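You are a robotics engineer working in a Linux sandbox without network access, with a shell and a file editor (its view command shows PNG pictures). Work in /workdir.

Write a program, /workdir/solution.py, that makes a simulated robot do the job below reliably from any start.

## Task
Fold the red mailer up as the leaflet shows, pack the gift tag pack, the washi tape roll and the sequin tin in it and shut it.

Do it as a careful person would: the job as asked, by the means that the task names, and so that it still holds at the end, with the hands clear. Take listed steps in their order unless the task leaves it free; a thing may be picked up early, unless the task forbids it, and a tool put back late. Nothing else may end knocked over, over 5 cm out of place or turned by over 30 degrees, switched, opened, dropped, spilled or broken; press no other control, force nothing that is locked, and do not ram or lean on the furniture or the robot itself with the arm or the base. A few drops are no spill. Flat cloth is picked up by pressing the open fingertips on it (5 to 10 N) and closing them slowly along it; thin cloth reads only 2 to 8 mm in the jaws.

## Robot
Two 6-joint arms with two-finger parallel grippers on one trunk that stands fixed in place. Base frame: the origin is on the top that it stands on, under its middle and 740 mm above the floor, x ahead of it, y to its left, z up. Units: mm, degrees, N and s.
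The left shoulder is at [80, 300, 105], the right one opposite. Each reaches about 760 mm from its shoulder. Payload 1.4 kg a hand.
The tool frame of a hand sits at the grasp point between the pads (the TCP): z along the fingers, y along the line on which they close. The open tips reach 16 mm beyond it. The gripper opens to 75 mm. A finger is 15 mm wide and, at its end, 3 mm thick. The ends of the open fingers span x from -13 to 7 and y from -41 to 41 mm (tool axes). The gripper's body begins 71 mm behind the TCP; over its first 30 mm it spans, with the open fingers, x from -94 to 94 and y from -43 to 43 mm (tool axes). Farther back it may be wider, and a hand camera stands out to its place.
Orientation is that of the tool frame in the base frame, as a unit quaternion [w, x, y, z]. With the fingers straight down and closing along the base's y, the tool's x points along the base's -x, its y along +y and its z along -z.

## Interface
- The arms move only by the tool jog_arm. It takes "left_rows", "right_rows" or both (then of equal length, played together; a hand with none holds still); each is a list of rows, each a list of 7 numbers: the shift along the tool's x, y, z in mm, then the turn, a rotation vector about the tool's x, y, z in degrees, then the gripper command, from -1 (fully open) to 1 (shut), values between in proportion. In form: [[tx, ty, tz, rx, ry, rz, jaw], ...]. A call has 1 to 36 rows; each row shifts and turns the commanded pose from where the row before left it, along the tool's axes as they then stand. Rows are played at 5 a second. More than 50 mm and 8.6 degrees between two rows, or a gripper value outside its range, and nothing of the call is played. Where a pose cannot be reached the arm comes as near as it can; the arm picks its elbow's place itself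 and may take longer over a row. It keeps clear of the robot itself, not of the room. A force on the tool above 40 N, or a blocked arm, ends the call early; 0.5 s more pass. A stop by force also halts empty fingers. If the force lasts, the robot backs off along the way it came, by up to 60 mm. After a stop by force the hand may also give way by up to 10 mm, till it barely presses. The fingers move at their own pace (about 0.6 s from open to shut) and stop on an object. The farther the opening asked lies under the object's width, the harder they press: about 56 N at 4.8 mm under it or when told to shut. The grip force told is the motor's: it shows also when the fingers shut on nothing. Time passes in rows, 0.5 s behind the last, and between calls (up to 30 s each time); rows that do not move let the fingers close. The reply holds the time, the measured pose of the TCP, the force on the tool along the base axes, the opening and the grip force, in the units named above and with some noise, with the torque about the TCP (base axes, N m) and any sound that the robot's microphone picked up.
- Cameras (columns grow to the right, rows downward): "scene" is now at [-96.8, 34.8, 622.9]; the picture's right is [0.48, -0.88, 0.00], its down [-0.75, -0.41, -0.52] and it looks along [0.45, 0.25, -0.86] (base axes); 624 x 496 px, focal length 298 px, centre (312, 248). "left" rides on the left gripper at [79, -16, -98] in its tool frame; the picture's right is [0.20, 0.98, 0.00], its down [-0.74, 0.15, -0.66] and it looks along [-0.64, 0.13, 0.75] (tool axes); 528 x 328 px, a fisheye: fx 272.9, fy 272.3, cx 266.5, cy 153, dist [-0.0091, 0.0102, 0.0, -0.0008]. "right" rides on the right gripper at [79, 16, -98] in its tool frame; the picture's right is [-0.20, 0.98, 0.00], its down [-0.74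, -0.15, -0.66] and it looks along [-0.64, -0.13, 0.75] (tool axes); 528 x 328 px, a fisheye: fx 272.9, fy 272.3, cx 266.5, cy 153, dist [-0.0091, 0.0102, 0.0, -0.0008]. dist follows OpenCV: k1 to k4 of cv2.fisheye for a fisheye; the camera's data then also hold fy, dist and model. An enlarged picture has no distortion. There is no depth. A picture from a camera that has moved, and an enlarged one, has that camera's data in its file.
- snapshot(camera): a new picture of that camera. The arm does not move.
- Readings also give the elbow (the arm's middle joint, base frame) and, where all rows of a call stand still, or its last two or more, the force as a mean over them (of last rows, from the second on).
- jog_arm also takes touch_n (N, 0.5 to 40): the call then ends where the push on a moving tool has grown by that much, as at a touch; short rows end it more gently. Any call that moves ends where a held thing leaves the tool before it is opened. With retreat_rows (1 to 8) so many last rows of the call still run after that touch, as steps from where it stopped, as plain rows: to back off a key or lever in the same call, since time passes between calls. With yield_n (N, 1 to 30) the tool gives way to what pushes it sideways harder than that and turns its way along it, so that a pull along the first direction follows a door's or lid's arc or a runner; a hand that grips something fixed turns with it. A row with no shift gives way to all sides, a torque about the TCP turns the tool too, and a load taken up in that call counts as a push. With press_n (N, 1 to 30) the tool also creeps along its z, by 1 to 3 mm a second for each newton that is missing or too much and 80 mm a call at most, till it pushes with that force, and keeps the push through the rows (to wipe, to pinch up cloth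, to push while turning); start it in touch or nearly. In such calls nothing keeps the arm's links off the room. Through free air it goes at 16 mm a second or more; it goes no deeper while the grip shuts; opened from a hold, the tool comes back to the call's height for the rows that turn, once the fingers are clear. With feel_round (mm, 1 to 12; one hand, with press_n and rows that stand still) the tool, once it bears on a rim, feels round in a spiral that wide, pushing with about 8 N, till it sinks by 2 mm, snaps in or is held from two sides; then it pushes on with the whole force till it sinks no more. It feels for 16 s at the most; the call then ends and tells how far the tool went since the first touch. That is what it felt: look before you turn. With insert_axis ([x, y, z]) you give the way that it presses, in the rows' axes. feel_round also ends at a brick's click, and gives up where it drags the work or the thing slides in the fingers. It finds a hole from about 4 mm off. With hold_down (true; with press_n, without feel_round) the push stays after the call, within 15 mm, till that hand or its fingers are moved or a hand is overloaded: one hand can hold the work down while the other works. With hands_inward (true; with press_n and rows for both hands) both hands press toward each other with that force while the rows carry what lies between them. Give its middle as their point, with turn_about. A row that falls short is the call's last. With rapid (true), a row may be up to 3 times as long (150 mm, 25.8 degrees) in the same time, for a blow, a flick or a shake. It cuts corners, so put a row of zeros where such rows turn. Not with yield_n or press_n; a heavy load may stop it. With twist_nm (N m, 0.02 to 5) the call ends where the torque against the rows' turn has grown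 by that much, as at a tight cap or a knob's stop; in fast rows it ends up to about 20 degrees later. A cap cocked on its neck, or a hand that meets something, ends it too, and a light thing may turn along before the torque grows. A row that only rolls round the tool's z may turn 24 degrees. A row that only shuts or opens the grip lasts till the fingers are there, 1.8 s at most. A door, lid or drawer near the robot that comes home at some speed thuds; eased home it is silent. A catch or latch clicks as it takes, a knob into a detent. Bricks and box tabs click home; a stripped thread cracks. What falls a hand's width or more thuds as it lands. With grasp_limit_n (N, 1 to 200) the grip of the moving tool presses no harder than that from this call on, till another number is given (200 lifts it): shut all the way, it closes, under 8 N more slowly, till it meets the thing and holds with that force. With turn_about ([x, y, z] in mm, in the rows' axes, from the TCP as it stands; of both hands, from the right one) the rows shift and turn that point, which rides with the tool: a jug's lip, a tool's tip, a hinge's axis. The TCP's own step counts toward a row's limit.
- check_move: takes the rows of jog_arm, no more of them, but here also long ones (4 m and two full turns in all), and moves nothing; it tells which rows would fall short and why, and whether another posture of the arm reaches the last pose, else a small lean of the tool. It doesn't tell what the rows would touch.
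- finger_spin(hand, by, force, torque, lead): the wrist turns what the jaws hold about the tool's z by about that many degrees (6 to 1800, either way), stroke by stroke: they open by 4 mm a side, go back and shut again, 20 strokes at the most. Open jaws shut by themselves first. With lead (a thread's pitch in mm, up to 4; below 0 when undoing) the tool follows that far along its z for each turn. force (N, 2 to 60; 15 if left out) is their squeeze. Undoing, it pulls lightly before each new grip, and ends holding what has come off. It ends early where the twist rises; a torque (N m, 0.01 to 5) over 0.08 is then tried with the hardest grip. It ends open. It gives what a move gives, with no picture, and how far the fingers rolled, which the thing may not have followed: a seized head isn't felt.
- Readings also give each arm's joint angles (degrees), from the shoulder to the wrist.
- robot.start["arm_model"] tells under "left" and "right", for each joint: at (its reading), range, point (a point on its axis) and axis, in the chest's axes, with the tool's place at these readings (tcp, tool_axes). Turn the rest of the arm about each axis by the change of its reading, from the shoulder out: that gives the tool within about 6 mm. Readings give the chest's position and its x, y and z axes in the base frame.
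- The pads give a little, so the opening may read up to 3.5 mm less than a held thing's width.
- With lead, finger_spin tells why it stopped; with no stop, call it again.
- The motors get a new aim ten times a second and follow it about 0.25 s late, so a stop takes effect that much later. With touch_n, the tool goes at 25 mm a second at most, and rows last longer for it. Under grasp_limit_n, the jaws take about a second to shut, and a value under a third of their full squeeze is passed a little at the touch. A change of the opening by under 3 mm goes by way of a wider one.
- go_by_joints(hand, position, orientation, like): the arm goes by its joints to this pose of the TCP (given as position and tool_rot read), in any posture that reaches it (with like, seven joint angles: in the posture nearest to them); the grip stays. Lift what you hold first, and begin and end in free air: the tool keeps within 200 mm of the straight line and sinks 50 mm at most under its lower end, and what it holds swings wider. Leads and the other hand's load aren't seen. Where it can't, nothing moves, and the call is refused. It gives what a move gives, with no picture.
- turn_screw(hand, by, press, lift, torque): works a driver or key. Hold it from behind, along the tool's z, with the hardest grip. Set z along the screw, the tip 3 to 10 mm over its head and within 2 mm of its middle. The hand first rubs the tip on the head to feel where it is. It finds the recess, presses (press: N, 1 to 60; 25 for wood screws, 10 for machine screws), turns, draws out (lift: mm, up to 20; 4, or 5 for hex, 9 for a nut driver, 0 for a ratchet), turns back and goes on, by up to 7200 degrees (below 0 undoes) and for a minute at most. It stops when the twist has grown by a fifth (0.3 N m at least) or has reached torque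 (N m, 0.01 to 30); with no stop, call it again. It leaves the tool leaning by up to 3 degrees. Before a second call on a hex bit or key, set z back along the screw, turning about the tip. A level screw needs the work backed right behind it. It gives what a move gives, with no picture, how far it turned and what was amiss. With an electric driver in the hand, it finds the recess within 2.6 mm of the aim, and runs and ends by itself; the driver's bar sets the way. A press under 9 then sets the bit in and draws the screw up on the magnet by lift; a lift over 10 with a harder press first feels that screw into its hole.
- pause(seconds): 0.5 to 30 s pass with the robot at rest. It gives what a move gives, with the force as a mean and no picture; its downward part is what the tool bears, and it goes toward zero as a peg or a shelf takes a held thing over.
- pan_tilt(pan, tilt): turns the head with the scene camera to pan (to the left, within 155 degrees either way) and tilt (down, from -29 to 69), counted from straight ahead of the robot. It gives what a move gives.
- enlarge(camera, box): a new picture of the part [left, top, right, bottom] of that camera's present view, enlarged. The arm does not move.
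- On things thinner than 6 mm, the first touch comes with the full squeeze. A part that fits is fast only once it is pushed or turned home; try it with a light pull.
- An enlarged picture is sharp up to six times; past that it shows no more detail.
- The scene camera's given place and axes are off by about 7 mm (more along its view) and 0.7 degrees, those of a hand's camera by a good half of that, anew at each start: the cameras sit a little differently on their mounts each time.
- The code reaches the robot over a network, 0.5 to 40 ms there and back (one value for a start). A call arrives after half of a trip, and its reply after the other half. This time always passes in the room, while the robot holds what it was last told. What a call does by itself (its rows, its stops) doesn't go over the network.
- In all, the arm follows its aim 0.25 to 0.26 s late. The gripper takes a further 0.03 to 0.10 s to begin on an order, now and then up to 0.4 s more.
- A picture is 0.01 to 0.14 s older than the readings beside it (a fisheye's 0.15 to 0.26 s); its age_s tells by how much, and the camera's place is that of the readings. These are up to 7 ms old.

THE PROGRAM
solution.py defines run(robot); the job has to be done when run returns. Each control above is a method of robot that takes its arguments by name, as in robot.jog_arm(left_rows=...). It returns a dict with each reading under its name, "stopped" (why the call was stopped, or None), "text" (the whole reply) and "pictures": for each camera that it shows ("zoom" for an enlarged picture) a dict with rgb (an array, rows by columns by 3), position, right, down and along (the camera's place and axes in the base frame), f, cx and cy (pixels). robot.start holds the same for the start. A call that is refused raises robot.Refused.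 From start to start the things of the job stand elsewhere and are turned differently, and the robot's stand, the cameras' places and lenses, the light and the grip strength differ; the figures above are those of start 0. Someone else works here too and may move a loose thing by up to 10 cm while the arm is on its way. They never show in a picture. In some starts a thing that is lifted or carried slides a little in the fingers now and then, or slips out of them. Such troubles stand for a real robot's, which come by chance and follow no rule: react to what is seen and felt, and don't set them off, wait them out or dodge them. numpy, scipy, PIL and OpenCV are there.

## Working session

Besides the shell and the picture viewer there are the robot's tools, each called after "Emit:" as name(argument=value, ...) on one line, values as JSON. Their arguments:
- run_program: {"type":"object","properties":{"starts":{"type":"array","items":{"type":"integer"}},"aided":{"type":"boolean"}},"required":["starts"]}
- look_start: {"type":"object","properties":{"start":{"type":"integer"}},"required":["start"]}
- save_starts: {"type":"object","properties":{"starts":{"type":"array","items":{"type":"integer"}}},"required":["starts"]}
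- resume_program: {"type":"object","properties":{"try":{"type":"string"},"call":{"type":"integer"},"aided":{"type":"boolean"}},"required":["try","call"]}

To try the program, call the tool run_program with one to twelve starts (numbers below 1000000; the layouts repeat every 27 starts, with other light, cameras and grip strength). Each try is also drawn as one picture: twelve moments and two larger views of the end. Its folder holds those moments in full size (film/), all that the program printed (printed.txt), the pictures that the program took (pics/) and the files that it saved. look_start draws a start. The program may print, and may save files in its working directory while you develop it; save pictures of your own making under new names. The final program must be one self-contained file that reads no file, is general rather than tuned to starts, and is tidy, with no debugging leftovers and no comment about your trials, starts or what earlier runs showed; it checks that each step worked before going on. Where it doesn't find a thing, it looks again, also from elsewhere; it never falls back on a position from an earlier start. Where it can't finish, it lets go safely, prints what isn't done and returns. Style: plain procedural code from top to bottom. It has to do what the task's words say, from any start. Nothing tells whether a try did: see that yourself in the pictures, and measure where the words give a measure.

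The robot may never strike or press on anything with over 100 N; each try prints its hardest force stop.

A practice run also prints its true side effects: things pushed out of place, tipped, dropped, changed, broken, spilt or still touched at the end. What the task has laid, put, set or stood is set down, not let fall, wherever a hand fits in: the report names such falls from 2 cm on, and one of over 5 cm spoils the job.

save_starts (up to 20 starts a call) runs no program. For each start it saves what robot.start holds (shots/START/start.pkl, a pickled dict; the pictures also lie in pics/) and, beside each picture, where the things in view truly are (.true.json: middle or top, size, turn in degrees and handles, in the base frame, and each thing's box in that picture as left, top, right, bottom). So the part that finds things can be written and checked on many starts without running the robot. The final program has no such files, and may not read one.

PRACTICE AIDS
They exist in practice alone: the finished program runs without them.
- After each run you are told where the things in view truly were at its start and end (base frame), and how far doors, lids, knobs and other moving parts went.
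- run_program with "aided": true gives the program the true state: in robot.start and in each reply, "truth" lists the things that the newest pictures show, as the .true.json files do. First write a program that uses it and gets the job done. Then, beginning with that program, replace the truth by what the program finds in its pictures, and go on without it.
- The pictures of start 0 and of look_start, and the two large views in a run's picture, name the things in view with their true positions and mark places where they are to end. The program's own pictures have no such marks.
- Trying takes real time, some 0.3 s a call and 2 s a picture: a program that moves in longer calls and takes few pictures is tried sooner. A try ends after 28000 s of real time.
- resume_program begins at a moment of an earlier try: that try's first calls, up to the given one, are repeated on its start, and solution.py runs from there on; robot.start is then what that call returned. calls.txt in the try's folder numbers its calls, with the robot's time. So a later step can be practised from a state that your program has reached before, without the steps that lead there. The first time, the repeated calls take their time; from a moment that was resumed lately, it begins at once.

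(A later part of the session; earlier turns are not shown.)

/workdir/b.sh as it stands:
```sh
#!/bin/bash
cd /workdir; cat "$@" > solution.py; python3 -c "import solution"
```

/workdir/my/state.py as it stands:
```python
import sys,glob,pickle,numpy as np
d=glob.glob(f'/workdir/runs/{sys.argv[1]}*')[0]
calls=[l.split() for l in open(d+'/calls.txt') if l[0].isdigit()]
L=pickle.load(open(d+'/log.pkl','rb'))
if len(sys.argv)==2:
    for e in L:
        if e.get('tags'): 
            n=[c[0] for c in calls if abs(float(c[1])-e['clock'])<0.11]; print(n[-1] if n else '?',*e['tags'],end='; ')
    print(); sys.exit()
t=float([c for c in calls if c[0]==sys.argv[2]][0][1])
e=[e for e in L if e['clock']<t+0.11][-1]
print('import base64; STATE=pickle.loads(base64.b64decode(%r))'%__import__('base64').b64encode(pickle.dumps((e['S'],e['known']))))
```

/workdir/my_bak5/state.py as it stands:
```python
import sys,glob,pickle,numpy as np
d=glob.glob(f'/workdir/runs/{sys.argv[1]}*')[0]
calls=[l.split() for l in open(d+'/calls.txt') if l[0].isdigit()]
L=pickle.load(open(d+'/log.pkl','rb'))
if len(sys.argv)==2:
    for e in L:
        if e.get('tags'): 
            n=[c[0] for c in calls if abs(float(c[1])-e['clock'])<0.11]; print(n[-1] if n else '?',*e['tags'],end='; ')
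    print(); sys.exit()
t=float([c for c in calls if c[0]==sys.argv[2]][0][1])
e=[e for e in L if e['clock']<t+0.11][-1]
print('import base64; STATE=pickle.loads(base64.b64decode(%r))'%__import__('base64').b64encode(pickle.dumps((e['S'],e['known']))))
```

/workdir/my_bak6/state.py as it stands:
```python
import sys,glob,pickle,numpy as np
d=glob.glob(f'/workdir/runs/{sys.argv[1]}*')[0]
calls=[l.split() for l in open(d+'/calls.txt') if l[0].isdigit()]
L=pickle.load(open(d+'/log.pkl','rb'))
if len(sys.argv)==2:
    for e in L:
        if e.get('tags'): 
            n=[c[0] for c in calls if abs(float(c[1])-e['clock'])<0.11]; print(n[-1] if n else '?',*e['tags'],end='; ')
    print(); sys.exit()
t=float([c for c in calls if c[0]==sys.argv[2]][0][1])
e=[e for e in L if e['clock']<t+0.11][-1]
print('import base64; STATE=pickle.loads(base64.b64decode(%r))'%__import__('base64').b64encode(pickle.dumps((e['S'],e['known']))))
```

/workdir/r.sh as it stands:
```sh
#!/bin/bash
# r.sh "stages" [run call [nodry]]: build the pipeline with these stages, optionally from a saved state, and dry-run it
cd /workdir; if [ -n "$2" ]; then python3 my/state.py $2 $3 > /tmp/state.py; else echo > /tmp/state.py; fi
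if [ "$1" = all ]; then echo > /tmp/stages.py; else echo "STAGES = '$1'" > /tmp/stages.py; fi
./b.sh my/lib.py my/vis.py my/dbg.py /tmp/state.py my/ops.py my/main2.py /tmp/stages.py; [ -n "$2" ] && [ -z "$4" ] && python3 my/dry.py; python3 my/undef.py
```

```bash
cd /workdir; cat my/main2.py
```

```text
BENCH = dict(x=275, y=0, yaw=270)
ITEMS = {'gift tag pack': (20, -2, 30), 'washi tape roll': (-19, 24, 40), 'sequin tin': (-34, -22, 18)}
LID_STATES = dict(lid=90, tuck=90, back=90), dict(lid=50, tuck=65), dict(lid=20, tuck=55)
POSTURES = {'back': ([(13, 338, 103, -7, 152, -91), (11, 301, 56, -17, 142, -97), (12, 334, 45, -13, 146, -95), (10, 274, 70, -19, 137, -99)],
                     [(-11, -80, 84, 0, 167, 66), (-11, -25, 26, 0, 167, 66), (-24, -90, 90, 0, 180, 0)]),
            'wall': ([(-262, -1, 22, -93, 93, -50), (-287, -1, 39, -93, 93, -50), (-93, 104, 44, -91, 91, -52), (-203, 82, 67, -93, 93, -50),
                      (-202, -82, 69, 0, 126, 0), (-149, -59, 36, 0, 126, 0), (-154, -82, 34, 0, 126, 0)], [(66, -85, 70, 173, 0, -50)])}
DIPS = 0, -1.5, 1.5
TABLE = (-120, -750), (600, 750)


def attempts(what, count=3):
    yield from range(count)
    raise Unfinished(what)


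def tried(step, *args):
    try:
        step(*args)
        return True
    except Setback as setback:
        print('setback:', setback); say('SETBACK', step.__name__, setback)
        clear_hands()
        return False


def go_home(*hands):
    play({h: joint_path(h, *home(h)) for h in hands or BASE})
    for hand in hands or BASE:
        settle(hand, 25, 2)


def clear_hands():
    for hand in sorted(BASE, key=lambda h: ('held', h) in S):
        if np.linalg.norm(S['cmd'][hand][0] - home(hand)[0]) > 25:
            for step in (unload, set_down, part_fingers, back_off, leave):
                with suppress(Setback):
                    step(hand)


def look(*outcomes):
    before = S['box']
    priors = [{**before, **outcome} for outcome in (*outcomes, {})]
    spread = dict(x=8, y=8, yaw=3, **{wall: 3 for wall in ('front', 'back') if before.get(wall, 0) > 10})
    if any(('held', hand) in S for hand in BASE):
        spread.pop('front', None)
    spread.update({k: np.clip(abs(v - before.get(k, 0)) / 3, 6, 15) for outcome in outcomes for k, v in outcome.items()})
    for wide in (0, 1):
        view = close_up(np.vstack([rim_points(prior) for prior in priors]), 25 + 25 * wide)
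        box = best_fit(view, priors, spread)
        if misfit(view, box) < 700:
            break
        spin = (priors[0]['yaw'] - before['yaw'] + 180) % 360 - 180
        on_the_way = lambda t: dict(yaw=before['yaw'] + t * spin, **{k: before[k] + t * (priors[0][k] - before[k]) for k in 'xy'})
        priors = [box] + [{**prior, **on_the_way(t)} for prior in (priors[0], before) for t in (0, 0.33, 0.67, 1)]
        spread = {**{k: 2 * v for k, v in spread.items()}, 'x': 35, 'y': 35, 'yaw': 15}
    S['box'] = {**box, 'yaw': (box['yaw'] + 30) % 360 - 30}
    looked(view, S['box'], misfit(view, box), wide)
    return S['box']


def look_across(hand, *outcomes):
    box, way = S['box'], SIDE[hand] * turn(UP, 20 * SIDE[hand]) @ axes(S['box'])[0]
    swing(hand, *pose_at(hand, inside(box, 0, 10, 150) - 200 * way, frame(lean(way, 43), -way)), jaw=-1)
    wait(0.5)
    view = snap(hand)
    S['box'] = best_fit(view, [{**box, **outcome} for outcome in (*outcomes, {})], dict(x=3, y=3, yaw=1.5, back=3, lid=10, tuck=10))
    looked(view, S['box'], 0, 0, hand)
    return 181 - angle('back') - angle('lid')


def angle(panel):
    return S['box'].get(panel, 0)


def ease_at(box, task, hand):
    B, mirror = turn(UP, box['yaw']), np.array([SIDE[hand], 1, 1])
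    poses = [(h, np.array(posture)) for h, postures in zip((hand, OTHER[hand]), POSTURES[task]) for posture in postures]
    return min(leeway(h, [box['x'], box['y'], 0] + B @ (mirror * p[:3]), B @ (mirror[:, None] * rotation(p[3:]) * mirror[[1, 0, 2]])) for h, p in poses)


def roomy(wanted, ease=lambda box: 0, turns=0):
    placed = lambda d: {k: wanted[k] + v for k, v in zip(('x', 'y', 'yaw'), d)}
    least, best = np.inf, np.zeros(3)
    for step, counts in [(20, (6, 8, turns)), (6, (2, 2, min(turns, 2)))]:
        offsets = best + step * np.array([*product(*(range(-n, n + 1) for n in counts))]) / [1, 1, 4]
        for detour, d in sorted(((0.04 * np.linalg.norm(d * [1, 1, 4]), d) for d in offsets), key=lambda pair: pair[0]):
            cost = detour + (0.7 * max(0, 12 - obstacle_gap(rim_points({**S['box'], **placed(d)}))) if detour < least else 0)
            cost += 3 * max(0, -ease(placed(d))) if cost < least else 0
            if cost < least:
                least, best = cost, d
            if cost < 4 and not detour:
                return {**placed(d), 'cost': cost}
    say('ROOMY', show(wanted), best, '%.0f' % least)
    return {**placed(best), 'cost': least}


def route_to(goal):
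    box = S['box']
    way = dict(x=goal['x'] - box['x'], y=goal['y'] - box['y'], yaw=(goal['yaw'] - box['yaw'] + 180) % 360 - 180)
    stops = [{k: box[k] + t * way[k] for k in way} for t in np.linspace(0, 1, 11)]
    return [stops[0], *map(roomy, stops[1:-1]), stops[-1]]


def note_obstacles():
    S['leaflet'], S['board'] = locate_leaflet(head(15, 62)), locate_board(S['scene']); say('board', S['board'] and S['board'][::2])


def front_flipper(box):
    options = [(hand, near_end(box, hand, x)) for hand in nearest_first(inside(box, 0, -125, 0)) for x in (30, -15)]
    return max(((min(2, flip_grasp(hand, box, 'front', x, 52, (0, 12, -12))[0]), hand, x) for hand, x in options), key=lambda option: option[0])


def flipping_ease(box):
    return min(front_flipper(box)[0] - 2, (box['x'] - 190) / 5, (135 - box['y']) / 5)


def find_blank():
    for pan, tilt in [(15, 62), (-25, 62), (50, 60), (0, 45)]:
        score, box = locate_blank(head(pan, tilt))
        if score > 0.45:
            S['box'], quality = fit_edges(close_up(rim_points(box), 12), box, dict(x=30, y=30, yaw=15), (16, 10, 6, 3))
            say('blank', show(S['box']), '%.2f %.2f' % (score, quality), 'true', ts())
            return S['box']
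    raise Unfinished('find the mailer')


def centre_blank():
    for _ in range(5):
        box = find_blank()
        middle = 175 + 60 * axes(box)[0][1]
        goal = roomy(dict(x=np.clip(box['x'] + 10, middle - 15, middle + 20), y=10, yaw=box['yaw']), flipping_ease)
        if lies_at(goal, 40) or goal['cost'] > 15:
            return
        tried(slide, box, goal); expect(0, 'slid', **goal)
        go_home()
    find_blank()


def calibrate():
    for _ in attempts('match the cameras to the arms', 2):
        scene = close_up(rim_points(S['box']), 12)
        pictures = {hand: [] for hand in BASE}
        for hand, m in SIDE.items():
            for x, y, z, azimuth, tilt, roll in VIEWPOINTS:
                swing(hand, *pose_at(hand, [x, m * y, z], pointing(np.array([1., 0, 0]), m * azimuth, tilt, m * roll)), jaw=-1)
                wait(0.5)
                pictures[hand].append(snap(hand))
            go_home(hand)
        solved = solve_errors(S['box'], scene, pictures)
        if solved:
            break
        find_blank()
    S['box'], S['error'] = solved
    for hand in BASE:
        sync(hand)
    set_gauge(S['box']); say(S['error'])
    note_obstacles()


def make_room():
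    box = S['box']
    goals = {degrees: roomy(pivoted(box, degrees), flipping_ease) for degrees in (0, 48, -48)}
    degrees = min(goals, key=lambda d: goals[d]['cost'] + abs(d) / 6)
    if degrees:
        tried(shove, box, degrees)
    elif not lies_at(goals[0], 8):
        tried(slide, box, goals[0]); expect(0, 'slid', **goals[0])
    go_home()
    look(pivoted(box, degrees) if degrees else pose_of(goals[0]))


def raise_front():
    for attempt in attempts('raise the front wall', 10):
        if angle('front') > 17:
            return
        ease, hand, x = front_flipper(S['box'])
        if (ease < 0 or S['box']['x'] < 165) and attempt < 5:
            make_room()
        else:
            tried(flip, hand, S['box'], 'front', x, 52, 4 + DIPS[attempt % 3])
            go_home()
            look({'front': 35})


def pose_of(box):
    return {k: box[k] for k in ('x', 'y', 'yaw')}


def lies_at(goal, mm=25, degrees=12):
    box = S['box']
    return np.hypot(box['x'] - goal['x'], box['y'] - goal['y']) < mm and abs((box['yaw'] - goal['yaw'] + 180) % 360 - 180) < degrees


def best_carry(hand, goal):
    route = route_to(goal)
    return max((carry_grasp(h, S['box'], route) for h in (hand, OTHER[hand])), key=lambda option: min(option[0], 110))


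def turn_blank(hand, goal):
    for _ in attempts('turn the blank', 5):
        if lies_at(goal, 28, 9):
            return
        raise_front()
        _, carrier, R, route = best_carry(hand, goal); say('carry', carrier, round(_, 1), show(route[-1]))
        if tried(carry, carrier, S['box'], R, route):
            leave(carrier)
        look({**pose_of(route[-1]), 'front': 42})


def raise_back(hand):
    for attempt in attempts('raise the back wall', 8):
        if angle('back') > 79:
            return
        if angle('back') < 15:
            tried(flip, hand, S['box'], 'tuck', 25 * SIDE[hand], 40, 5 + DIPS[attempt % 3])
            go_home()
            if look({'tuck': 15})['tuck'] < 3:
                continue
        tried(bend_back, hand, OTHER[hand])
        S['box'].update(lid=0, tuck=0)
        look({'back': 86, 'lid': 0, ('back ear', 1): -10, ('back ear', -1): -10}, {'back': 35})


def bend_back(hand, holder):
    pin_floor(S['box'], holder)
    box = look()
    if angle('back') < 15:
        lift_lid(box, hand)
        box = look({'back': 30, 'lid': 4, 'tuck': 0})
    else:
        swing(hand, *pose_at(hand, over_crease(box, hand, 290, 25), facing_crease(box, hand, 60)), jaw=1)
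    if angle('back') > 15:
        crease_back(box, hand)
    go_home(hand)
    unpress(holder, 15)
    back_off(holder, 80)
    go_home(holder)


def steady_front(hand):
    if ('held', hand) in S:
        return
    goal = pose_of(roomy(BENCH, lambda box: ease_at(box, 'wall', OTHER[hand]), 4))
    for _ in attempts('take hold of the front wall'):
        if tried(hold_wall, S['box'], hand, goal):
            S['box']['front'] = 83
            look(goal)
            if pinching(hand) and lies_at(goal):
                return
            let_go(hand)
        look({**goal, 'front': 45})


def turn_in_ear(hand, wall):
    ear = wall + ' ear', -SIDE[hand]
    for _ in attempts(f'fold a {wall} ear in'):
        if angle(ear) > 70:
            S['box'][ear] = 90
            return
        steady_front(OTHER[hand])
        tried(fold_ear, S['box'], hand, wall)
        look({ear: 97} if wall == 'front' else {ear: 88, 'back': angle('back') - 8})


def build_side(hand):
    box = S['box']
    (roll_side if angle(('outer', -SIDE[hand])) < 15 else catch_side)(box, hand)
    comb_side(box, hand)
    lock_side(box, hand)
    leave(hand)
    let_go(OTHER[hand])


def erect_side(hand):
    side = [(name, -SIDE[hand]) for name in ('outer', 'top', 'inner')]
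    for attempt in attempts('lock a side wall', 4):
        steady_front(OTHER[hand])
        if angle('back') < 86:
            tried(square_back, S['box'], hand, 30 if attempt else 5)
            look({'back': 86})
        steady_front(OTHER[hand])
        tried(build_side, hand)
        curled = dict(zip(side, (48, 42, 64)))
        look(dict(zip(side, (90, 90, 90)), front=85, back=88), {**curled, 'front': 55}, curled)
        if angle(side[0]) > 75:
            S['box'].update(zip(side, (90, 90, 90)))
            return


def spot_items(view):
    for name in S['to pack']:
        score, *place = locate_item(view, name, *TABLE)
        say('spot', name, '%.2f' % score, *place, true_item(name))
        if score > 0.5:
            S['seen'][name] = place


def search(name):
    if name not in S['seen']:
        go_home()
        spot_items(snap('scene'))
        spot_items(close_up(rim_points(S['box']), 25))
    if name not in S['seen']:
        way = axes(S['box'])[0]
        swing('left', *pose_at('left', inside(S['box'], -35, -30, 115), frame(-UP, -way)), jaw=-1)
        wait(0.5)
        spot_items(snap('left'))
        leave('left')
    for x, y in [*S['spots'], (220, 470), (220, -470), (70, 580), (70, -580)]:
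        hand = 'left' if y > 0 else 'right'
        out = np.array([x, y, 0]) - BASE[hand]
        p = BASE[hand] + unit(out) * np.clip(np.linalg.norm(out), 230, 340) + 150 * UP
        if name not in S['seen']:
            for roll in (90, -90):
                swing(hand, *pose_at(hand, p, leaning(hand, p, 5, roll)), jaw=-1)
                wait(0.5)
                spot_items(snap(hand))
            go_home(hand)
    return S['seen'].pop(name, None)


def in_box(p):
    return (abs((p - inside(S['box'], 0, 0, 0)) @ turn(UP, S['box']['yaw']))[:2] < [90, 60]).all()


def fetch(hand, name, p, yaw):
    x, y, tilt = ITEMS[name]
    p, R, yaw = hover(hand, name, p, yaw, min(tilt, 32))
    for other in [other for other in S['seen'] if yaw is not None and finger_room(p, R, other) < 7]:
        pick(hand, *hover(hand, other, *S['seen'].pop(other), 30)[:2])
        set_aside(S['box'], hand, other)
        p, R, yaw = hover(hand, name, *S['seen'].pop(name, (p, yaw)), min(tilt, 32))
    pick(hand, p, R)
    box = look()
    place(box, hand, x, y, tilt)
    if yaw is not None:
        nudge(box, hand, y + 12, tilt + 3)
    withdraw(box, hand)


def pack(name):
    for _ in attempts(f'pack the {name}', 5):
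        place = search(name)
        if place and in_box(place[0]):
            return
        if place and tried(fetch, S.setdefault('packer', 'left' if place[0][1] > 0 else 'right'), name, *place):
            look(); item_log(name)
            if not DRY: v = close_up(rim_points(S['box']), 25); c = inside(S['box'], 0, 0, 0); say('INBOX', name, locate_item(v, name, c[:2] - 100, c[:2] + 100, 19), true_item(name))
            return


def fold_wings():
    wings = [('wing', m) for m in (1, -1)]
    for _ in attempts('fold the lid wings', 4):
        if min(map(angle, wings)) < 42:
            tried(bend_wings, S['box'])
            look(dict.fromkeys(wings, 58))
        if min(map(angle, wings)) > 42:
            tried(crease_wings, S['box'])
            go_home()
            look(dict.fromkeys(wings, 93))
        if min(map(angle, wings)) > 84:
            S['box'].update(dict.fromkeys(wings, 93))
            return


def bend_tuck():
    for goal in [dict(x=285, y=-15, yaw=270)]:
        hold_box(S['box'], 'right', goal)
        fold_tuck(look(goal), 'left')
    go_home('left')
    goal = dict(x=268, y=-10, yaw=252)
    bring(look({'tuck': 52, 'back': 85}), 'right', goal)
    let_go('right')


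def lid_opening():
    look(*LID_STATES)
    return look_across('left', *LID_STATES)


def close_lid():
    back_stop(S['box'], 'right')
    look()
    opening = look_across('left')
    if opening > 16:
        shut(S['box'], 'left')
        go_home('left')
        opening = lid_opening()
    if opening <= 16:
        press_home(S['box'], 'left')
    go_home('left')
    back_off('right', 90)
    go_home('right')


def survey():
    S['seen'], S['to pack'] = {}, list(ITEMS)
    spot_items(prepare(S['robot'].start['pictures']['scene'], 'scene'))
    S['spots'] = [p[:2] for p, _ in S['seen'].values()]
    note_obstacles()
    go_home()
    centre_blank()
    calibrate()
    mark('calibrated')


def sideways_spot(turner):
    return roomy(dict(x=272, y=97 * SIDE[turner], yaw=90 + 95 * SIDE[turner]), lambda box: ease_at(box, 'back', OTHER[turner]) - 2, 3)


def front_up():
    raise_front()
    spots = {hand: sideways_spot(hand) for hand in BASE}
    stops = {hand: len(best_carry(hand, spots[hand])[3]) for hand in BASE}; say('carry', stops)
    S['turner'] = hand = min(BASE, key=lambda h: spots[h]['cost'] - 3 * stops[h] + 10 * (SIDE[h] * axes(S['box'])[0][0] > 0))
    turn_blank(hand, spots[hand]); mark('sideways')


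def back_up():
    hand = S['turner']
    raise_back(OTHER[hand])
    turn_blank(hand, roomy(dict(x=285, y=55 * SIDE[hand], yaw=90 + 138 * SIDE[hand])))
    turn_blank(hand, roomy(dict(x=280, y=0, yaw=270))); mark('benched')


def ears():
    for hand in BASE:
        if ('held', hand) in S:
            go_home(OTHER[hand])
            let_go(hand)
            look({'front': 50})
        turn_in_ear(hand, 'front')
        turn_in_ear(hand, 'back')
    mark('ears')


def side1(): erect_side('right'); mark('side1')
def side2(): erect_side('left'); mark('erected')


def packing():
    for name in ITEMS:
        pack(name)
        S['to pack'].remove(name)
    go_home(); mark('packed')


def wings():
    fold_wings()
    for _ in attempts('fold the tuck flap'):
        tried(bend_tuck)
        if look(dict(x=268, y=-10, yaw=252, tuck=52))['tuck'] > 35:
            break
    mark('folded')


def close():
    for _ in attempts('shut the lid', 5):
        tried(close_lid)
        opening = lid_opening()
        go_home()
        if opening < 5:
            return


ALL = STAGES = 'survey front_up back_up ears side1 side2 packing wings close'


def job():
    for stage in (STAGES if STATE else ALL).split(): globals()[stage]()


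def run(robot):
    begin(robot)
    try:
        job()
        print('done')
    except (Setback, Unfinished) as e:
        print('NOT DONE', e); say('NOT DONE', e)
        clear_hands()
    finally:
        dump()
```

```bash
cd /workdir; cat my/vis.py; cat my/dbg.py
```

```text
MOUNT = {'left': (np.array([78.55, -16.3, -97.7]), rotation([-34.38, -27.93, 74.68])),
         'right': (np.array([78.55, 16.3, -97.7]), rotation([-29.52, -36.23, 96.78]))}
VIEWPOINTS = [(230, -40, 80, -50, 0, -90), (190, 10, 90, -80, 50, -120), (200, 160, 110, -90, 60, -120), (220, 150, 100, -110, 60, -110),
              (230, 210, 130, -80, 30, 30), (220, 80, 90, -20, 40, 120), (190, 40, 70, -60, 0, 110)]


def outline_table():
    polygons = [outline[:, :2].astype('f4') for *_, outline in PANELS.values()]
    rows, fences = [], np.zeros((len(polygons), 8, 3))
    for i, V in enumerate(polygons):
        for j, (a, b) in enumerate(zip(V, np.roll(V, -1, 0))):
            length = np.linalg.norm(b - a)
            n = np.array([(b - a)[1], (a - b)[0]]) / length
            n *= np.sign(n @ (a - V.mean(0)))
            fences[i, j] = *n, -n @ a
            for t in np.arange(4, length - 3, 5):
                p = a + (b - a) * t / length
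                cut = all(cv2.pointPolygonTest(W, tuple(map(float, p + n)), False) < 0 for W in polygons)
                rows.append([i, *p, 1.5, *n, 0, cut])
    rows = np.array(rows)
    return rows[:, 0].astype(int), rows[:, 1:4], rows[:, 4:7], rows[:, 7] > 0, fences


OWNER, RIM, OUTWARD, CUT, FENCES = outline_table()


def mounted(hand, P, R, error):
    return P + R @ (MOUNT[hand][0] + error[12:15]), R @ rotation(error[15:]) @ MOUNT[hand][1]


def shifted(picture, error):
    R = np.column_stack([picture[k] for k in ('right', 'down', 'along')])
    return picture['position'] + R @ error[:3], R @ rotation(error[3:])


def project(view, points, pose=None):
    t, R = pose or view['pose']
    d = (np.atleast_2d(points) - t) @ R
    if 'dist' in view:
        r = np.hypot(d[:, 0], d[:, 1]) + 1e-9
        angle = np.minimum(np.arctan2(r, d[:, 2]), 1.6)
        scale = angle * np.polyval([*view['dist'][::-1], 1], angle ** 2) / r
    else:
        scale = 1 / np.maximum(d[:, 2], 30)
    return d[:, :2] * scale[:, None] * [view['f'], view.get('fy', view['f'])] + [view['cx'], view['cy']]


def arm_cover(view, hands):
    limbs = [([0, 0, 0], [0, 0, 10], 52), ([0, 0, 0], [-110, 0, 330], 24)]
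    for hand in hands:
        P, R = measured(hand)
        (base, shoulder, elbow, wrist, W, _), joint_axes = chain(hand, ik(hand, P, R)[0])[2:]
        half, upper = S['last'][hand + '_width'] / 2, unit(elbow - shoulder)
        limbs += [(base, shoulder, 52), (shoulder, elbow, 55), (elbow, elbow + 70 * upper, 66), (elbow + 45 * upper, wrist, 54),
                  (wrist, W, 58), (W, W + 80 * R[:, 2], 48), (W, W + 70 * joint_axes[4], 45)]
        parts = [([-65, 0, -82], [-20, 0, -82], 55), ([-20, 0, -118], MOUNT[hand][0], 14), (MOUNT[hand][0], MOUNT[hand][0], 32)]
        parts += [([x, s * (half + 14), -62], [0, s * half, 10], 16) for s in (1, -1) for x in (-85, -60, -35, -5)]
        limbs += [(P + R @ a, P + R @ b, radius) for a, b, radius in parts]
    cover = np.zeros(view['rgb'].shape[:2], 'u1')
    for a, b, radius in limbs:
        points = np.linspace(a, b, 10)
        for (u, v), depth in zip(np.clip(project(view, points), -9999, 9999), np.linalg.norm(points - view['pose'][0], axis=1)):
            cv2.circle(cover, (int(u), int(v)), int(1.1 * radius * view['f'] / depth), 1, -1)
    return cover > 0


def prepare(picture, camera):
    view = dict(picture)
    rgb = view['rgb'].astype('f4')
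    view['redness'] = (rgb[..., 0] - np.maximum(rgb[..., 1], rgb[..., 2])) / (rgb[..., 0] + rgb[..., 1] + 10)
    if camera in BASE:
        view['q'] = sagged(camera, ik(camera, *reading(camera))[0])
        view['pose'] = mounted(camera, *measured(camera), S['error'][camera])
        hidden = (cv2.blur(rgb[..., 0], (3, 3)) < 85) | arm_cover(view, [OTHER[camera]])
    else:
        view['pose'] = shifted(picture, S['error']['scene'])
        hidden = arm_cover(view, BASE)
    red = cv2.blur(view['redness'], (3, 3)) > 0.27
    view['hidden'] = hidden & ~red
    view['vote'] = np.where(red, 1, np.where(hidden, 0, -1)).astype('f4')
    return view


def snap(camera):
    return prepare(S['robot'].snapshot(camera=camera)['pictures'][camera], camera)


def head(pan, tilt):
    note(S['robot'].pan_tilt(pan=float(pan), tilt=float(tilt)))
    S['scene'] = snap('scene')
    return S['scene']


def close_up(points, margin):
    H, W = S['scene']['rgb'].shape[:2]
    uv = project(S['scene'], points)
    half = min(max(np.ptp(uv[:, 0]) / 2 + margin, (np.ptp(uv[:, 1]) / 2 + margin) * W / H), W / 2 - 1) * np.array([1, H / W])
    middle = np.clip((uv.min(0) + uv.max(0)) / 2, half, [W, H] - half)
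    reply = S['robot'].enlarge(camera='scene', box=[int(v) for v in (*(middle - half), *(middle + half))])
    return prepare(reply['pictures']['zoom'], 'scene')


def frames(box):
    return [np.array(part) for part in zip(*fold(box).values())]


def rim_points(box, local=RIM, owner=OWNER):
    R, t = frames(box)
    return np.einsum('nij,nj->ni', R[owner], local) + t[owner]


def first_hit(box, eye, points):
    R, t = frames(box)
    origin = np.einsum('pj,pji->pi', eye - t, R)
    rays = (points - eye) @ R
    k = (1.5 - origin[:, None, 2]) / (rays[..., 2] + 1e-9)
    hit = origin[:, None, :] + k[..., None] * rays
    hit[..., 2] = 1
    return np.where((hit @ FENCES.transpose(0, 2, 1) <= 0).all(2) & (k > 0), k, np.inf)


def visible_rim(view, box):
    R, t = frames(box)
    eye = view['pose'][0]
    sight = eye - rim_points(box)
    distance = np.linalg.norm(sight, axis=1)
    sight = np.einsum('nj,nji->ni', sight / distance[:, None], R[OWNER])
    local = RIM + 1.5 * np.sign(sight[:, 2:]) * UP
    P, beyond, ahead = (rim_points(box, local + d) for d in (0, OUTWARD, np.cross(UP, OUTWARD)))
    uv = project(view, P)
    along = project(view, ahead) - uv
    normal = along[:, ::-1] * [1, -1] / (np.linalg.norm(along, axis=1)[:, None] + 1e-9)
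    normal *= np.sign(((project(view, beyond) - uv) * normal).sum(1))[:, None]
    aside = normal @ view['pose'][1][:, :2].T
    hits = first_hit(box, eye, P)
    hits[OWNER, np.arange(len(P))] = np.inf
    in_front = (hits.min(0) - 1) * distance > -1
    clear = np.isinf(first_hit(box, eye, P + 3 * aside).min(0)) & np.isinf(first_hit(box, eye, P + 8 * aside).min(0))
    cut_shows = CUT & ((sight * OUTWARD).sum(1) > 0.45) & (box.get('back', 0) > 45)
    framed = (uv > 4).all(1) & (uv < np.array(view['rgb'].shape[1::-1]) - 5).all(1)
    keep = in_front & framed & (clear | cut_shows) & (abs(sight[:, 2]) > 0.08)
    return local[keep], OWNER[keep], uv[keep], normal[keep]


def edge_profile(view, uv, normal, reach):
    steps = np.arange(-reach - 2, reach + 2.1, 0.5)
    along = normal[:, ::-1] * [1, -1]
    sample = lambda image, q: map_coordinates(image, [q[..., 1], q[..., 0]], order=1, cval=np.nan, output='f4')
    q = uv[:, None] + steps[:, None] * normal[:, None]
    redness = sum(sample(view['redness'], q + d * along[:, None]) for d in (-2, 0, 2)) / 3
    hidden = sample(view['hidden'].astype('f4'), q + 1.5 * normal[:, None])[:, 4:-4] != 0
    drop = np.nan_to_num(np.minimum(redness[:, 1:-7], 0.6) - redness[:, 7:-1]) * (redness[:, :-8] > 0.28)
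    return steps[4:-4], np.where(hidden, 0, np.maximum(drop, 0)), hidden


def match_edges(view, box, reach):
    local, owner, uv, normal = visible_rim(view, box)
    steps, drop, hidden = edge_profile(view, uv, normal, reach)
    best = np.argmax(np.minimum(drop, 0.3) + 0.2 * drop - 0.003 * abs(steps), 1)
    found = drop[np.arange(len(best)), best] > 0.14
    weight = drop ** 3 * (abs(steps - steps[best, None]) <= 2) + 1e-12
    offset = weight @ steps / weight.sum(1)
    return dict(local=local[found], owner=owner[found], at=(uv + offset[:, None] * normal)[found], normal=normal[found],
                offset=offset[found], expected=(~hidden[:, len(steps) // 2]).sum())


def edge_errors(view, match, box, pose=None):
    return ((project(view, rim_points(box, match['local'], match['owner']), pose) - match['at']) * match['normal']).sum(1)


def locate_blank(view):
    cell, corner = 6, np.array([-260, -760])
    X, Y = np.meshgrid(np.arange(180) * cell + corner[0], np.arange(254) * cell + corner[1])
    uv = project(view, np.stack([X, Y, 0 * X + 3], -1).reshape(-1, 3)).reshape(*X.shape, 2).astype('f4')
    votes = cv2.remap(view['vote'], uv, None, cv2.INTER_LINEAR)
    results = []
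    for yaw in range(0, 360, 4):
        shape = np.zeros((109, 109), 'u1')
        for *_, outline in PANELS.values():
            cv2.fillConvexPoly(shape, np.round(16 * ((outline @ turn(UP, yaw).T)[:, :2] / cell + 54)).astype('i4'), 1, shift=4)
        pattern = 1.5 * shape - 0.5 * cv2.dilate(shape, np.ones((7, 7)))
        _, score, _, (i, j) = cv2.minMaxLoc(cv2.matchTemplate(votes, pattern.astype('f4'), cv2.TM_CCORR))
        results.append((score / shape.sum(), corner[0] + (i + 54) * cell, corner[1] + (j + 54) * cell, yaw))
    score, x, y, yaw = max(results)
    return score, dict(x=float(x), y=float(y), yaw=float(yaw))


def fit_edges(view, box, spread, reaches):
    keys = list(spread)
    prior, scale = np.array([box.get(k, 0.) for k in keys]), np.array(list(spread.values()), float)
    for reach in reaches:
        match = match_edges(view, box, reach)

        def errors(values):
            e = edge_errors(view, match, {**box, **dict(zip(keys, values))})
            return np.r_[e / (1 + (6 * e / reach) ** 2) ** 0.3, 3 * (values - prior) / scale]

        box = {**box, **dict(zip(keys, np.clip(least_squares(errors, [box.get(k, 0.) for k in keys], ftol=1e-3).x, prior - 4 * scale, prior + 4 * scale)))}
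    match = match_edges(view, box, 3)
    return box, 2 * (abs(match['offset']) < 2).sum() - match['expected']


def silhouettes(view, boxes, shrink):
    H, W = view['vote'].shape
    corners = [np.einsum('nij,kj->nki', R, PANELS[name][3]) + t[:, None] for name, (R, t) in fold(boxes).items()]
    corners = [np.round(16 * (project(view, c.reshape(-1, 3)) + 0.5) / shrink - 8).astype('i4').reshape(len(c), -1, 2) for c in corners]
    for polygons in zip(*corners):
        mask = np.zeros((H // shrink, W // shrink), 'u1')
        for polygon in polygons:
            cv2.fillConvexPoly(mask, polygon, 1, shift=4)
        yield mask


def fit_region(view, prior, spread, count=60, rounds=24):
    keys, random = list(spread), np.random.default_rng(0)
    centre, scale = np.array([prior.get(k, 0.) for k in keys]), np.array(list(spread.values()), float)
    votes = cv2.resize(view['vote'], None, fx=0.5, fy=0.5, interpolation=cv2.INTER_AREA)
    per_square_mm = (view['f'] / 2 / np.linalg.norm(view['pose'][0] - [prior['x'], prior['y'], 40])) ** 2
    mean, covariance = np.zeros(len(keys)), 1.5 * np.eye(len(keys))
    for _ in range(rounds):
        z = np.clip(random.multivariate_normal(mean, covariance, count), -5, 5)
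        masks = silhouettes(view, {**prior, **dict(zip(keys, (centre + z * scale).T))}, 2)
        score = np.array([votes[mask > 0].sum() for mask in masks]) / per_square_mm - 40 * np.log1p(z ** 2).sum(1)
        best = z[np.argsort(-score)[:count // 5]]
        mean, covariance = best.mean(0), 0.55 * covariance + 0.45 * (best - mean).T @ (best - mean) / len(best)
    return np.sort(score)[-count // 5:].mean(), {**prior, **dict(zip(keys, centre + mean * scale))}


def best_fit(view, priors, spread):
    fits = []
    for prior in priors:
        overlap, box = fit_region(view, prior, spread)
        box, edges = fit_edges(view, box, spread, (6, 4, 3))
        fits.append((overlap + 25 * edges + 300 * (prior is priors[0]), box))
    return max(fits, key=lambda fit: fit[0])[1]


def misfit(view, box):
    mask = next(silhouettes(view, {**box, **{k: np.array([box[k]]) for k in ('x', 'y', 'yaw')}}, 1))
    inward, outward = (cv2.distanceTransform(m, cv2.DIST_L2, 3) for m in (mask, 1 - mask))
    mm = view['f'] / np.linalg.norm(view['pose'][0] - [box['x'], box['y'], 40])
    missing, extra = (view['vote'] < 0) & (inward > 3 * mm) & (inward < 14 * mm), (view['vote'] > 0) & (outward > 3 * mm) & (outward < 14 * mm)
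    return sum(cv2.morphologyEx(part.astype('u1'), cv2.MORPH_OPEN, np.ones((int(4 * mm),) * 2)).sum() for part in (missing, extra)) / mm ** 2


def fit_camera(view, box):
    t, R = view['pose']
    moved = lambda x: (t + x[:3], rotation(x[3:]) @ R)
    x = np.zeros(6)
    for reach in (36, 24, 14, 8, 4, 3):
        match = match_edges({**view, 'pose': moved(x)}, box, reach)
        errors = lambda x: np.r_[edge_errors(view, match, box, moved(x)), x[:3] / (8 if reach > 20 else 40), x[3:] / 6]
        x = least_squares(errors, x, loss='cauchy', f_scale=max(0.7, reach / 6), ftol=1e-3).x
    good = abs(edge_errors(view, match, box, moved(x))) < 1.2
    return {k: match[k][good] for k in ('local', 'owner', 'at', 'normal')} if good.sum() > max(30, 0.55 * match['expected']) else None


FINGER_ENDS = np.array([[5, -39, 15.5], [5, 39, 15.5]])


def finger_ends(hand, views):
    image = np.percentile([view['rgb'][..., 0] for view in views], 60, axis=0).astype('f4')
    ends = []
    for u, v in project(views[0], FINGER_ENDS, MOUNT[hand]).astype(int) - [35, 32]:
        patch = cv2.resize(image[v:v + 80, u:u + 70], None, fx=4, fy=4, interpolation=cv2.INTER_CUBIC)
        dark = patch < (np.percentile(patch, 5) + np.median(patch[:60])) / 2
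        _, labels, stats, _ = cv2.connectedComponentsWithStats(dark.astype('u1'))
        rows, columns = np.nonzero(labels == 1 + np.argmax(stats[1:, 4]))
        ends.append([u + columns[rows < rows.min() + 10].mean() / 4 - 0.4, v + rows.min() / 4 - 0.5])
    return np.array(ends)


def solve_errors(box, scene, pictures):
    scene_match = fit_camera(scene, box)
    matches = {hand: [(view, m) for view in views for m in [fit_camera(view, box)] if m] for hand, views in pictures.items()}
    if scene_match is None or min(map(len, matches.values())) < 4:
        return None
    ends = {hand: finger_ends(hand, views) for hand, views in pictures.items()}
    split = lambda x: ({**box, 'x': x[0], 'y': x[1], 'yaw': x[2]}, dict(scene=x[3:9], left=x[9:27], right=x[27:]))
    weighed = lambda e: e / np.sqrt(len(e) / 20)

    def errors(x):
        trial, error = split(x)
        parts = [2 * weighed(edge_errors(scene, scene_match, trial, shifted(scene, error['scene']))), error['scene'] / [7, 7, 12, 0.7, 0.7, 0.7]]
        for hand in BASE:
            e = error[hand]
            parts += [weighed(edge_errors(view, m, trial, mounted(hand, *corrected(hand, view['q'], e), e))) for view, m in matches[hand]]
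            parts += [(e - USUAL_ERROR) / ERROR_SPREAD, 1.5 * (project(pictures[hand][0], FINGER_ENDS, mounted(hand, np.zeros(3), np.eye(3), e)) - ends[hand]).ravel()]
        return np.concatenate(parts)

    result = least_squares(errors, np.r_[box['x'], box['y'], box['yaw'], np.zeros(6), USUAL_ERROR, USUAL_ERROR], loss='soft_l1', f_scale=2, ftol=1e-4)
    say('calibrated', [len(m) for m in matches.values()], round(result.cost))
    return split(result.x)


def top_face(name, yaw, cell):
    grid = np.arange(-48 // cell, 48 // cell + 1) * cell
    x, y, _ = np.moveaxis(np.dstack([*np.meshgrid(grid, grid), np.zeros((len(grid),) * 2)]) @ turn(UP, yaw), 2, 0)
    r = np.hypot(x, y)
    layers = {'gift tag pack': [((abs(x) < 39) & (abs(y) < 24), (190, 145, 95)), ((abs(x - 26) < 8) & (abs(y + 3) < 10), (155, 118, 82)),
                                ((x > -32) & (x < 13.5) & (abs(y) < 14) & (abs(y) < 22 - 1.3 * x + 0.1), (235, 230, 210)),
                                ((y > -9) & (abs(x + 14) < 3.6 - 0.32 * y), (85, 120, 70))],
              'washi tape roll': [(r < 22.5, (205, 105, 125)), (r < 16.5, (190, 165, 160)), (r < 14.5, (75, 75, 65))],
              'sequin tin': [(r < 24.5, (175, 172, 165)), (r < 21, (60, 85, 160)), (r < 10, (95, 115, 170))]}[name]
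    face = np.zeros((*r.shape, 3), 'f4')
    for region, colour in layers:
        face[region] = colour
    return face, layers[0][0].astype('f4')


def tints(rgb):
    r, g, b = np.moveaxis(np.log(rgb.astype('f4') + 12), 2, 0)
    return np.dstack([(r + g + b) / 3, 1.5 * (r - g), 1.5 * (b - g)])


def match_item(view, name, low, high, cell, yaws, top):
    X, Y = np.meshgrid(*(np.arange(a - 48, b + 49, cell) for a, b in zip(low, high)))
    uv = project(view, np.stack([X, Y, 0 * X + top], -1).reshape(-1, 3)).reshape(*X.shape, 2).astype('f4')
    image = tints(cv2.remap(view['rgb'], uv, None, cv2.INTER_LINEAR))
    channels, energy = cv2.split(image), (image ** 2).sum(2)
    results = []
    for yaw in yaws:
        face, mask = top_face(name, yaw, cell)
        face, weight = tints(face), mask / mask.sum()
        usual = np.tensordot(weight, face, 2)
        pattern = (face - usual) * weight[..., None]
        contrast = (pattern * (face - usual)).sum()
        mean = np.dstack([cv2.matchTemplate(c, weight, cv2.TM_CCORR) for c in channels])
        spread = np.maximum(cv2.matchTemplate(energy, weight, cv2.TM_CCORR) - (mean ** 2).sum(2), 0.3 * contrast)
        score = cv2.matchTemplate(image, pattern, cv2.TM_CCORR) / np.sqrt(spread * contrast) - 0.4 * ((mean - usual)[..., 1:] ** 2).sum(2)
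        _, best, _, (i, j) = cv2.minMaxLoc(score)
        results.append((best, low[0] + i * cell, low[1] + j * cell, yaw))
    return max(results)


def locate_item(view, name, low, high, top=22):
    oblong = name == 'gift tag pack'
    score, x, y, yaw = match_item(view, name, low, high, 3, range(0, 360 if oblong else 1, 12), top)
    score, x, y, yaw = match_item(view, name, (x - 6, y - 6), (x + 6, y + 6), 1, yaw + np.arange(-8, 9, 2) * oblong, top)
    return score, np.array([x, y, top - 13.]), yaw if oblong else None


def on_board(view, p):
    ring = project(view, [p + 48 * turn(UP, a)[:, 0] for a in range(0, 360, 15)])
    return (map_coordinates(tints(view['rgb'])[..., 1], ring.T[::-1]) < -0.2).mean() > 0.4


def items_around(view, p):
    found = {}
    for name in S['to pack']:
        score, at, yaw = locate_item(view, name, p[:2] - 130, p[:2] + 130)
        if score > 0.5 and not on_board(view, at):
            score, at, yaw = locate_item(view, name, at[:2] - 21, at[:2] + 21, 16)
        say('HOVER', name, '%.2f' % score, at, yaw, true_item(name))
        if score > 0.5:
            found[name] = at, yaw
    return found


def sampled(view, image, points):
    u, v = project(view, points.reshape(-1, 3)).T
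    return map_coordinates(image, [v, u], order=0).reshape(points.shape[:-1])


def locate_leaflet(view):
    red = np.where(view['rgb'][..., 0] < 60, 0, cv2.blur(tints(view['rgb'])[..., 1], (3, 3)))
    drawing, margin = [(-20, -10), (20, -10), (0, 12)], [(-66, -25), (66, -25), (-55, 30), (55, 30), (-35, -43), (35, -43)]
    cells = np.array([[(u + du, v + dv) for du, dv in drawing + margin] for u in (-137, 0, 137) for v in (52, 138, 226)])
    sheet = np.dstack([cells[..., 0], 6 + 0.47 * cells[..., 1], 0.88 * cells[..., 1]])
    places, yaws = np.mgrid[200:650:8, -450:451:8, 0:1].reshape(3, -1).T, np.arange(-170, -9, 4)
    samples = (sampled(view, red, places[:, None, None] + sheet @ turn(UP, yaw).T) for yaw in yaws)
    score = np.array([np.clip((seen[..., :3].min(2) - seen[..., 3:].max(2)) / 0.25, 0, 1).mean(1) for seen in samples])
    weight = score ** 8 / (score ** 8).sum()
    say('leaflet', round(score.max(), 2), weight.sum(0) @ places, round(weight.sum(1) @ yaws))
    return (weight.sum(0) @ places, turn(UP, weight.sum(1) @ yaws)) if score.max() > 0.45 else None


def locate_board(view):
    grid = np.moveaxis(np.mgrid[-200:700:4, -750:750:4, 6:7][..., 0], 0, 2)
    green = sampled(view, (tints(view['rgb'])[..., 1] < -0.35) & ~view['hidden'], grid).astype('u1')
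    _, labels, stats, _ = cv2.connectedComponentsWithStats(cv2.morphologyEx(green, cv2.MORPH_CLOSE, np.ones((5, 5))))
    if stats[1:, 4].max(initial=0) < 200:
        return None
    (x, y), size, yaw = cv2.minAreaRect(grid[labels == 1 + stats[1:, 4].argmax()][:, :2].astype('f4'))
    return np.array([x, y, 0]), turn(UP, yaw), np.array(size) / 2


import copy, pickle
np.set_printoptions(precision=1, suppress=True, linewidth=200)
STATE=None; DRY=False
KNOWN = {}; LOG = []; VIEWS = []; LINES = []
NAMES = {'front wall': 'front', 'back wall': 'back', 'lid': 'lid', 'tuck flap': 'tuck'}
for _s, _n in ((1, 'right '), (-1, 'left ')):
    for _a, _b in (('front ear', 'front ear'), ('back ear', 'back ear'), ('lid wing', 'wing'), ('outer wall', 'outer'), ('wall top', 'top'), ('inner wall', 'inner')):
        NAMES[_n + _a] = (_b, _s)
def learn(r):
    for t in r.get('truth') or []: KNOWN[t['name']] = t
def mine(p):
    a, b, d = S.get('gauge', (np.zeros(3), np.zeros(3), 0))
    return b + turn(UP, d) @ (np.array(p, float) - a)
def set_gauge(box):
    if 'red mailer' not in KNOWN: return
    m = KNOWN['red mailer']
    S['gauge'] = np.r_[m['centre'][:2], 0], np.array([box['x'], box['y'], 0]), ((box['yaw'] - m['yaw'] + 180) % 360 - 180) * 0.6
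def tb():
    if 'red mailer' not in KNOWN: return S['box']
    m = KNOWN['red mailer']; c = mine(m['centre'])
    box = dict(x=c[0], y=c[1], yaw=(m['yaw'] + S.get('gauge', [0] * 3)[2] + 30) % 360 - 30)
    for n, k in NAMES.items():
        if 'red mailer ' + n in KNOWN: box[k] = KNOWN['red mailer ' + n]['now'] * (1 if isinstance(k, str) else 1)
    return box
def short(k): return k[0].upper() if isinstance(k, str) else ''.join(w[0] for w in k[0].split()) + '+-'[k[1] < 0]
def show(b): return f"({b['x']:.0f},{b['y']:.0f},{b['yaw']:.0f}) " + ' '.join(f'{short(k)}{v:.0f}' for k, v in b.items() if k in PANELS and abs(v) > 2.5 and (isinstance(k, str) or k[0] == 'wing' or not 65 < b.get(('inner', k[1]), 0)))
def ts():
    m = KNOWN.get('red mailer')
    return show(tb()) + (f" tilt{m['tilt']:.0f}" if m and m['tilt'] > 1 else '')
def say(*a): LINES.append(' '.join(map(str, a)))
def state(): return copy.deepcopy({k: v for k, v in S.items() if k not in ('robot', 'last', 'scene', 'strict')})
def mark(tag):
    if LOG and tag: LOG[-1].setdefault('tags', []).append(tag); LOG[-1]['S'] = state(); LOG[-1]['known'] = dict(KNOWN)
def st(hand, tag='', tip=TIP):
    b = tb(); B = turn(UP, b['yaw'])
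    i = lambda v: ','.join('%.0f' % a for a in v)
    mark(tag)
    say(tag, hand[0], i(B.T @ (tip_of(hand, tip) - [b['x'], b['y'], 0])), 'F', i(B.T @ force(hand)), 'w%.0f' % S['last'][hand + '_width'], ts())
class Spy:
    def __init__(s, robot): s.robot = robot; s.start = robot.start; s.Refused = robot.Refused
    def __getattr__(s, name):
        def call(**k):
            r = getattr(s.robot, name)(**k); learn(r)
            if 'left_position' in r: LOG.append(dict(clock=r.get('clock', 0), known=dict(KNOWN), r={k: v for k, v in r.items() if k not in ('pictures', 'text', 'truth')}))
            if r.get('stopped') or [k for k in r if 'reach' in k]: say('STOP', r.get('stopped'), [r[k] for k in r if 'reach' in k])
            if r.get('heard'): say('HEARD', r['heard'])
            return r
        return call
def keep(tag, camera, view, **more):
    if not DRY: VIEWS.append(dict(tag=tag, camera=camera, picture={k: v for k, v in view.items() if k not in ('redness', 'hidden', 'vote', 'pose', 'q')}, last={k: v for k, v in S['last'].items() if k not in ('pictures', 'text', 'truth')},
                 error=dict(S['error']), truth=tb() if KNOWN else None, tilt=KNOWN.get('red mailer', {}).get('tilt'), items={n: (mine(k['centre']), k.get('yaw')) for n, k in KNOWN.items() if 'mailer' not in n}, **more))
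def dump():
    pickle.dump(LOG, open('log.pkl', 'wb')); pickle.dump(VIEWS, open('views.pkl', 'wb')); open('lines.txt', 'w').write('\n'.join(LINES) + '\n')
def expect(*a, **k): pass
def true_item(n): return (mine(KNOWN[n]['centre']), KNOWN[n].get('yaw'), KNOWN[n].get('tilt')) if n in KNOWN else ''
def item_log(n):
    if n in KNOWN: say('ITEM', n, turn(UP, -tb()['yaw']) @ (mine(KNOWN[n]['centre']) - inside(tb(), 0, 0, 0)), KNOWN[n].get('tilt'))
def looked(view, box, bad, wide, camera='scene'):
    import sys
    tag = sys._getframe(2).f_code.co_name
    keep(tag, camera, view, est=dict(box)); tag += '*' * (camera != 'scene'); mark('L:' + tag); t = tb()
    err = {k: (box.get(k, 0) - t.get(k, 0) + 180) % 360 - 180 for k in {*box, *t}}
    say('LOOK', tag, show(box), 'mis%.0f' % bad, 'WIDE' * wide, '| err', *['%s%+.0f' % (k if k in ('x', 'y', 'yaw') else short(k), e) for k, e in err.items() if abs(e) > (2.5 if k in ('x', 'y', 'yaw') else 5 if isinstance(k, str) else 12)])
_begin = begin
def begin(robot):
    global STATE
    if not DRY and robot.start['clock'] < 1: STATE = None
    _begin(Spy(robot))
    if STATE: S.update(STATE[0]); KNOWN.update(STATE[1])
    learn(robot.start)
    if STATE: S['scene'] = snap('scene'); S.setdefault('seen', {}); S.setdefault('to pack', list(ITEMS))
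    if STATE and 'seen' not in STATE[0]: S['box'] = tb(); S['turner'] = S.get('W')
def VARIANT(): return int(abs(S['robot'].start['left_position'][2]) * 10) % 4
```

```bash
cd /workdir; python3 my/state.py 083_start32 | tr ';' '\n' | grep -n -E "erect_side|steady_front" | head -20; cat my/sum.py
```

```text
71: 213 held L:steady_front
86: 249 held L:steady_front
101: 275 free L:erect_side
113: 304 L:erect_side
115: 314 held L:steady_front
118: 320 free L:erect_side
138: 359 L:erect_side
140: 370 held L:steady_front
143: 377 free L:erect_side
169: 431 L:erect_side
171: 442 held L:steady_front
174: 449 free L:erect_side
201: 504 L:erect_side
import sys,glob,re
for f in sorted(glob.glob(f'/workdir/runs/{sys.argv[1]}*/lines.txt')):
    L=open(f).read().split('\n'); d=f.split('/')[-2]
    n=sum(l[0].isdigit() for l in open(f.replace('lines','calls')))
    print('##',d,n,'calls')
    for i,l in enumerate(L):
        if re.match(sys.argv[2] if len(sys.argv)>2 else 'SETBACK|NOT DONE|UNREACH|STOP None|again|LOOK.*WIDE',l): print('  ',i,l[:170])
```

```bash
cd /workdir; V=1 ./r.sh "side1" 083_start32 320 2>&1 | tail -50; ./r.sh all
```

```text
upright | l q=[-53  -6 132  27 -19  33] sl=43 | fing+1/front -1, fing-1/front -1 | r q=[  0  26 108  48  60  -2] sl=28 |  | self l.cam-upper 124
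!! ['play', 'swing', 'catch_side', 'build_side'] right sweeps ('wing', 1) 1 row 0
by | l q=[-53  -6 132  27 -19  33] sl=43 | fing+1/front -1, fing-1/front -1 | r q=[ 16 -27 150  19  37  19] sl=25 | fing+1/inner+1 0, fing-1/outer+1 11, fing-1/top+1 11 | self r.cam-upper 69
catch | l q=[-53  -6 132  27 -19  33] sl=43 | fing+1/front -1, fing-1/front -1 | r q=[ 33 -23 143  22  15  32] sl=32 | fing+1/inner+1 1, fing-1/outer+1 -1, fing-1/top+1 -1, fing-1/inner+1 2 | self l.body-r.body 66
catch | l q=[-53  -6 132  27 -19  33] sl=43 | fing+1/front -1, fing-1/front -1 | r q=[ 44 -17 135  29   0  39] sl=40 | fing+1/inner+1 3, fing-1/front ear+1 9, fing-1/outer+1 -1, fing-1/top+1 -1, fing-1/inner+1 3 | self l.body-r.body 38
catch | l q=[-53  -6 132  27 -19  33] sl=43 | fing+1/front -1, fing-1/front -1 | r q=[ 51  -7 125  38 -13  47] sl=50 | fing+1/inner+1 5, fing-1/front ear+1 -1, fing-1/outer+1 -1, fing-1/top+1 -1, fing-1/inner+1 5 | self l.body-r.body 10
!! line comb_side:1181<build_side:1879<tried:1629 self l.body-r.body 7
comb | l q=[-53  -6 132  27 -19  33] sl=43 | fing+1/front -1, fing-1/front -1 | r q=[ 54   0 118  47 -20  52] sl=41 | fing+1/inner+1 -1, fing-1/front ear+1 2, fing-1/outer+1 0, fing-1/top+1 0, fing-1/inner+1 5 | self l.body-r.body 4
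comb | l q=[-53  -6 132  27 -19  33] sl=43 | fing+1/front -1, fing-1/front -1 | r q=[ 53   0 121  44 -20  51] sl=44 | fing+1/inner+1 -1, fing-1/front ear+1 1, fing-1/back ear+1 9, fing-1/outer+1 -0, fing-1/top+1 0, fing-1/inner+1 5 | self l.body-r.body 9
comb | l q=[-53  -6 132  27 -19  33] sl=43 | fing+1/front -1, fing-1/front -1 | r q=[ 53  -1 124  41 -20  51] sl=47 | fing+1/inner+1 -1, fing-1/front ear+1 1, fing-1/back ear+1 6, fing-1/outer+1 -0, fing-1/top+1 -0, fing-1/inner+1 5 | self l.body-r.body 16
comb | l q=[-53  -6 132  27 -19  33] sl=43 | fing+1/front -1, fing-1/front -1 | r q=[ 52  -1 126  39 -20  50] sl=49 | fing+1/inner+1 -1, fing-1/front ear+1 1, fing-1/back ear+1 4, fing-1/outer+1 -0, fing-1/top+1 -0, fing-1/inner+1 5 | self l.body-r.body 21
pinch | l q=[-53  -6 132  27 -19  33] sl=43 | fing+1/front -1, fing-1/front -1 | r q=[ 51   0 131  33 -19  49] sl=44 | fing+1/front 11, fing+1/front ear+1 9, fing+1/back ear+1 10, fing+1/outer+1 11, fing+1/top+1 5, fing+1/inner+1 5, fing-1/front ear+1 -1, fing-1/back ear+1 0, fing-1/outer+1 -1, fing-1/top+1 -1, fing-1/inner+1 6, rack/front 11, rack/front ear+1 8, rack/outer+1 6, rack/top+1 5, rack/inner+1 5, body/front ear+1 12, body/outer+1 10, body/top+1 8, body/inner+1 8 | self l.body-r.m5 25
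parted | l q=[-53  -6 132  27 -19  33] sl=43 |  | r q=[  0 -15 114  65   0   0] sl=23 |  | self r.cam-upper 74
done
calls 23 rows 97
```

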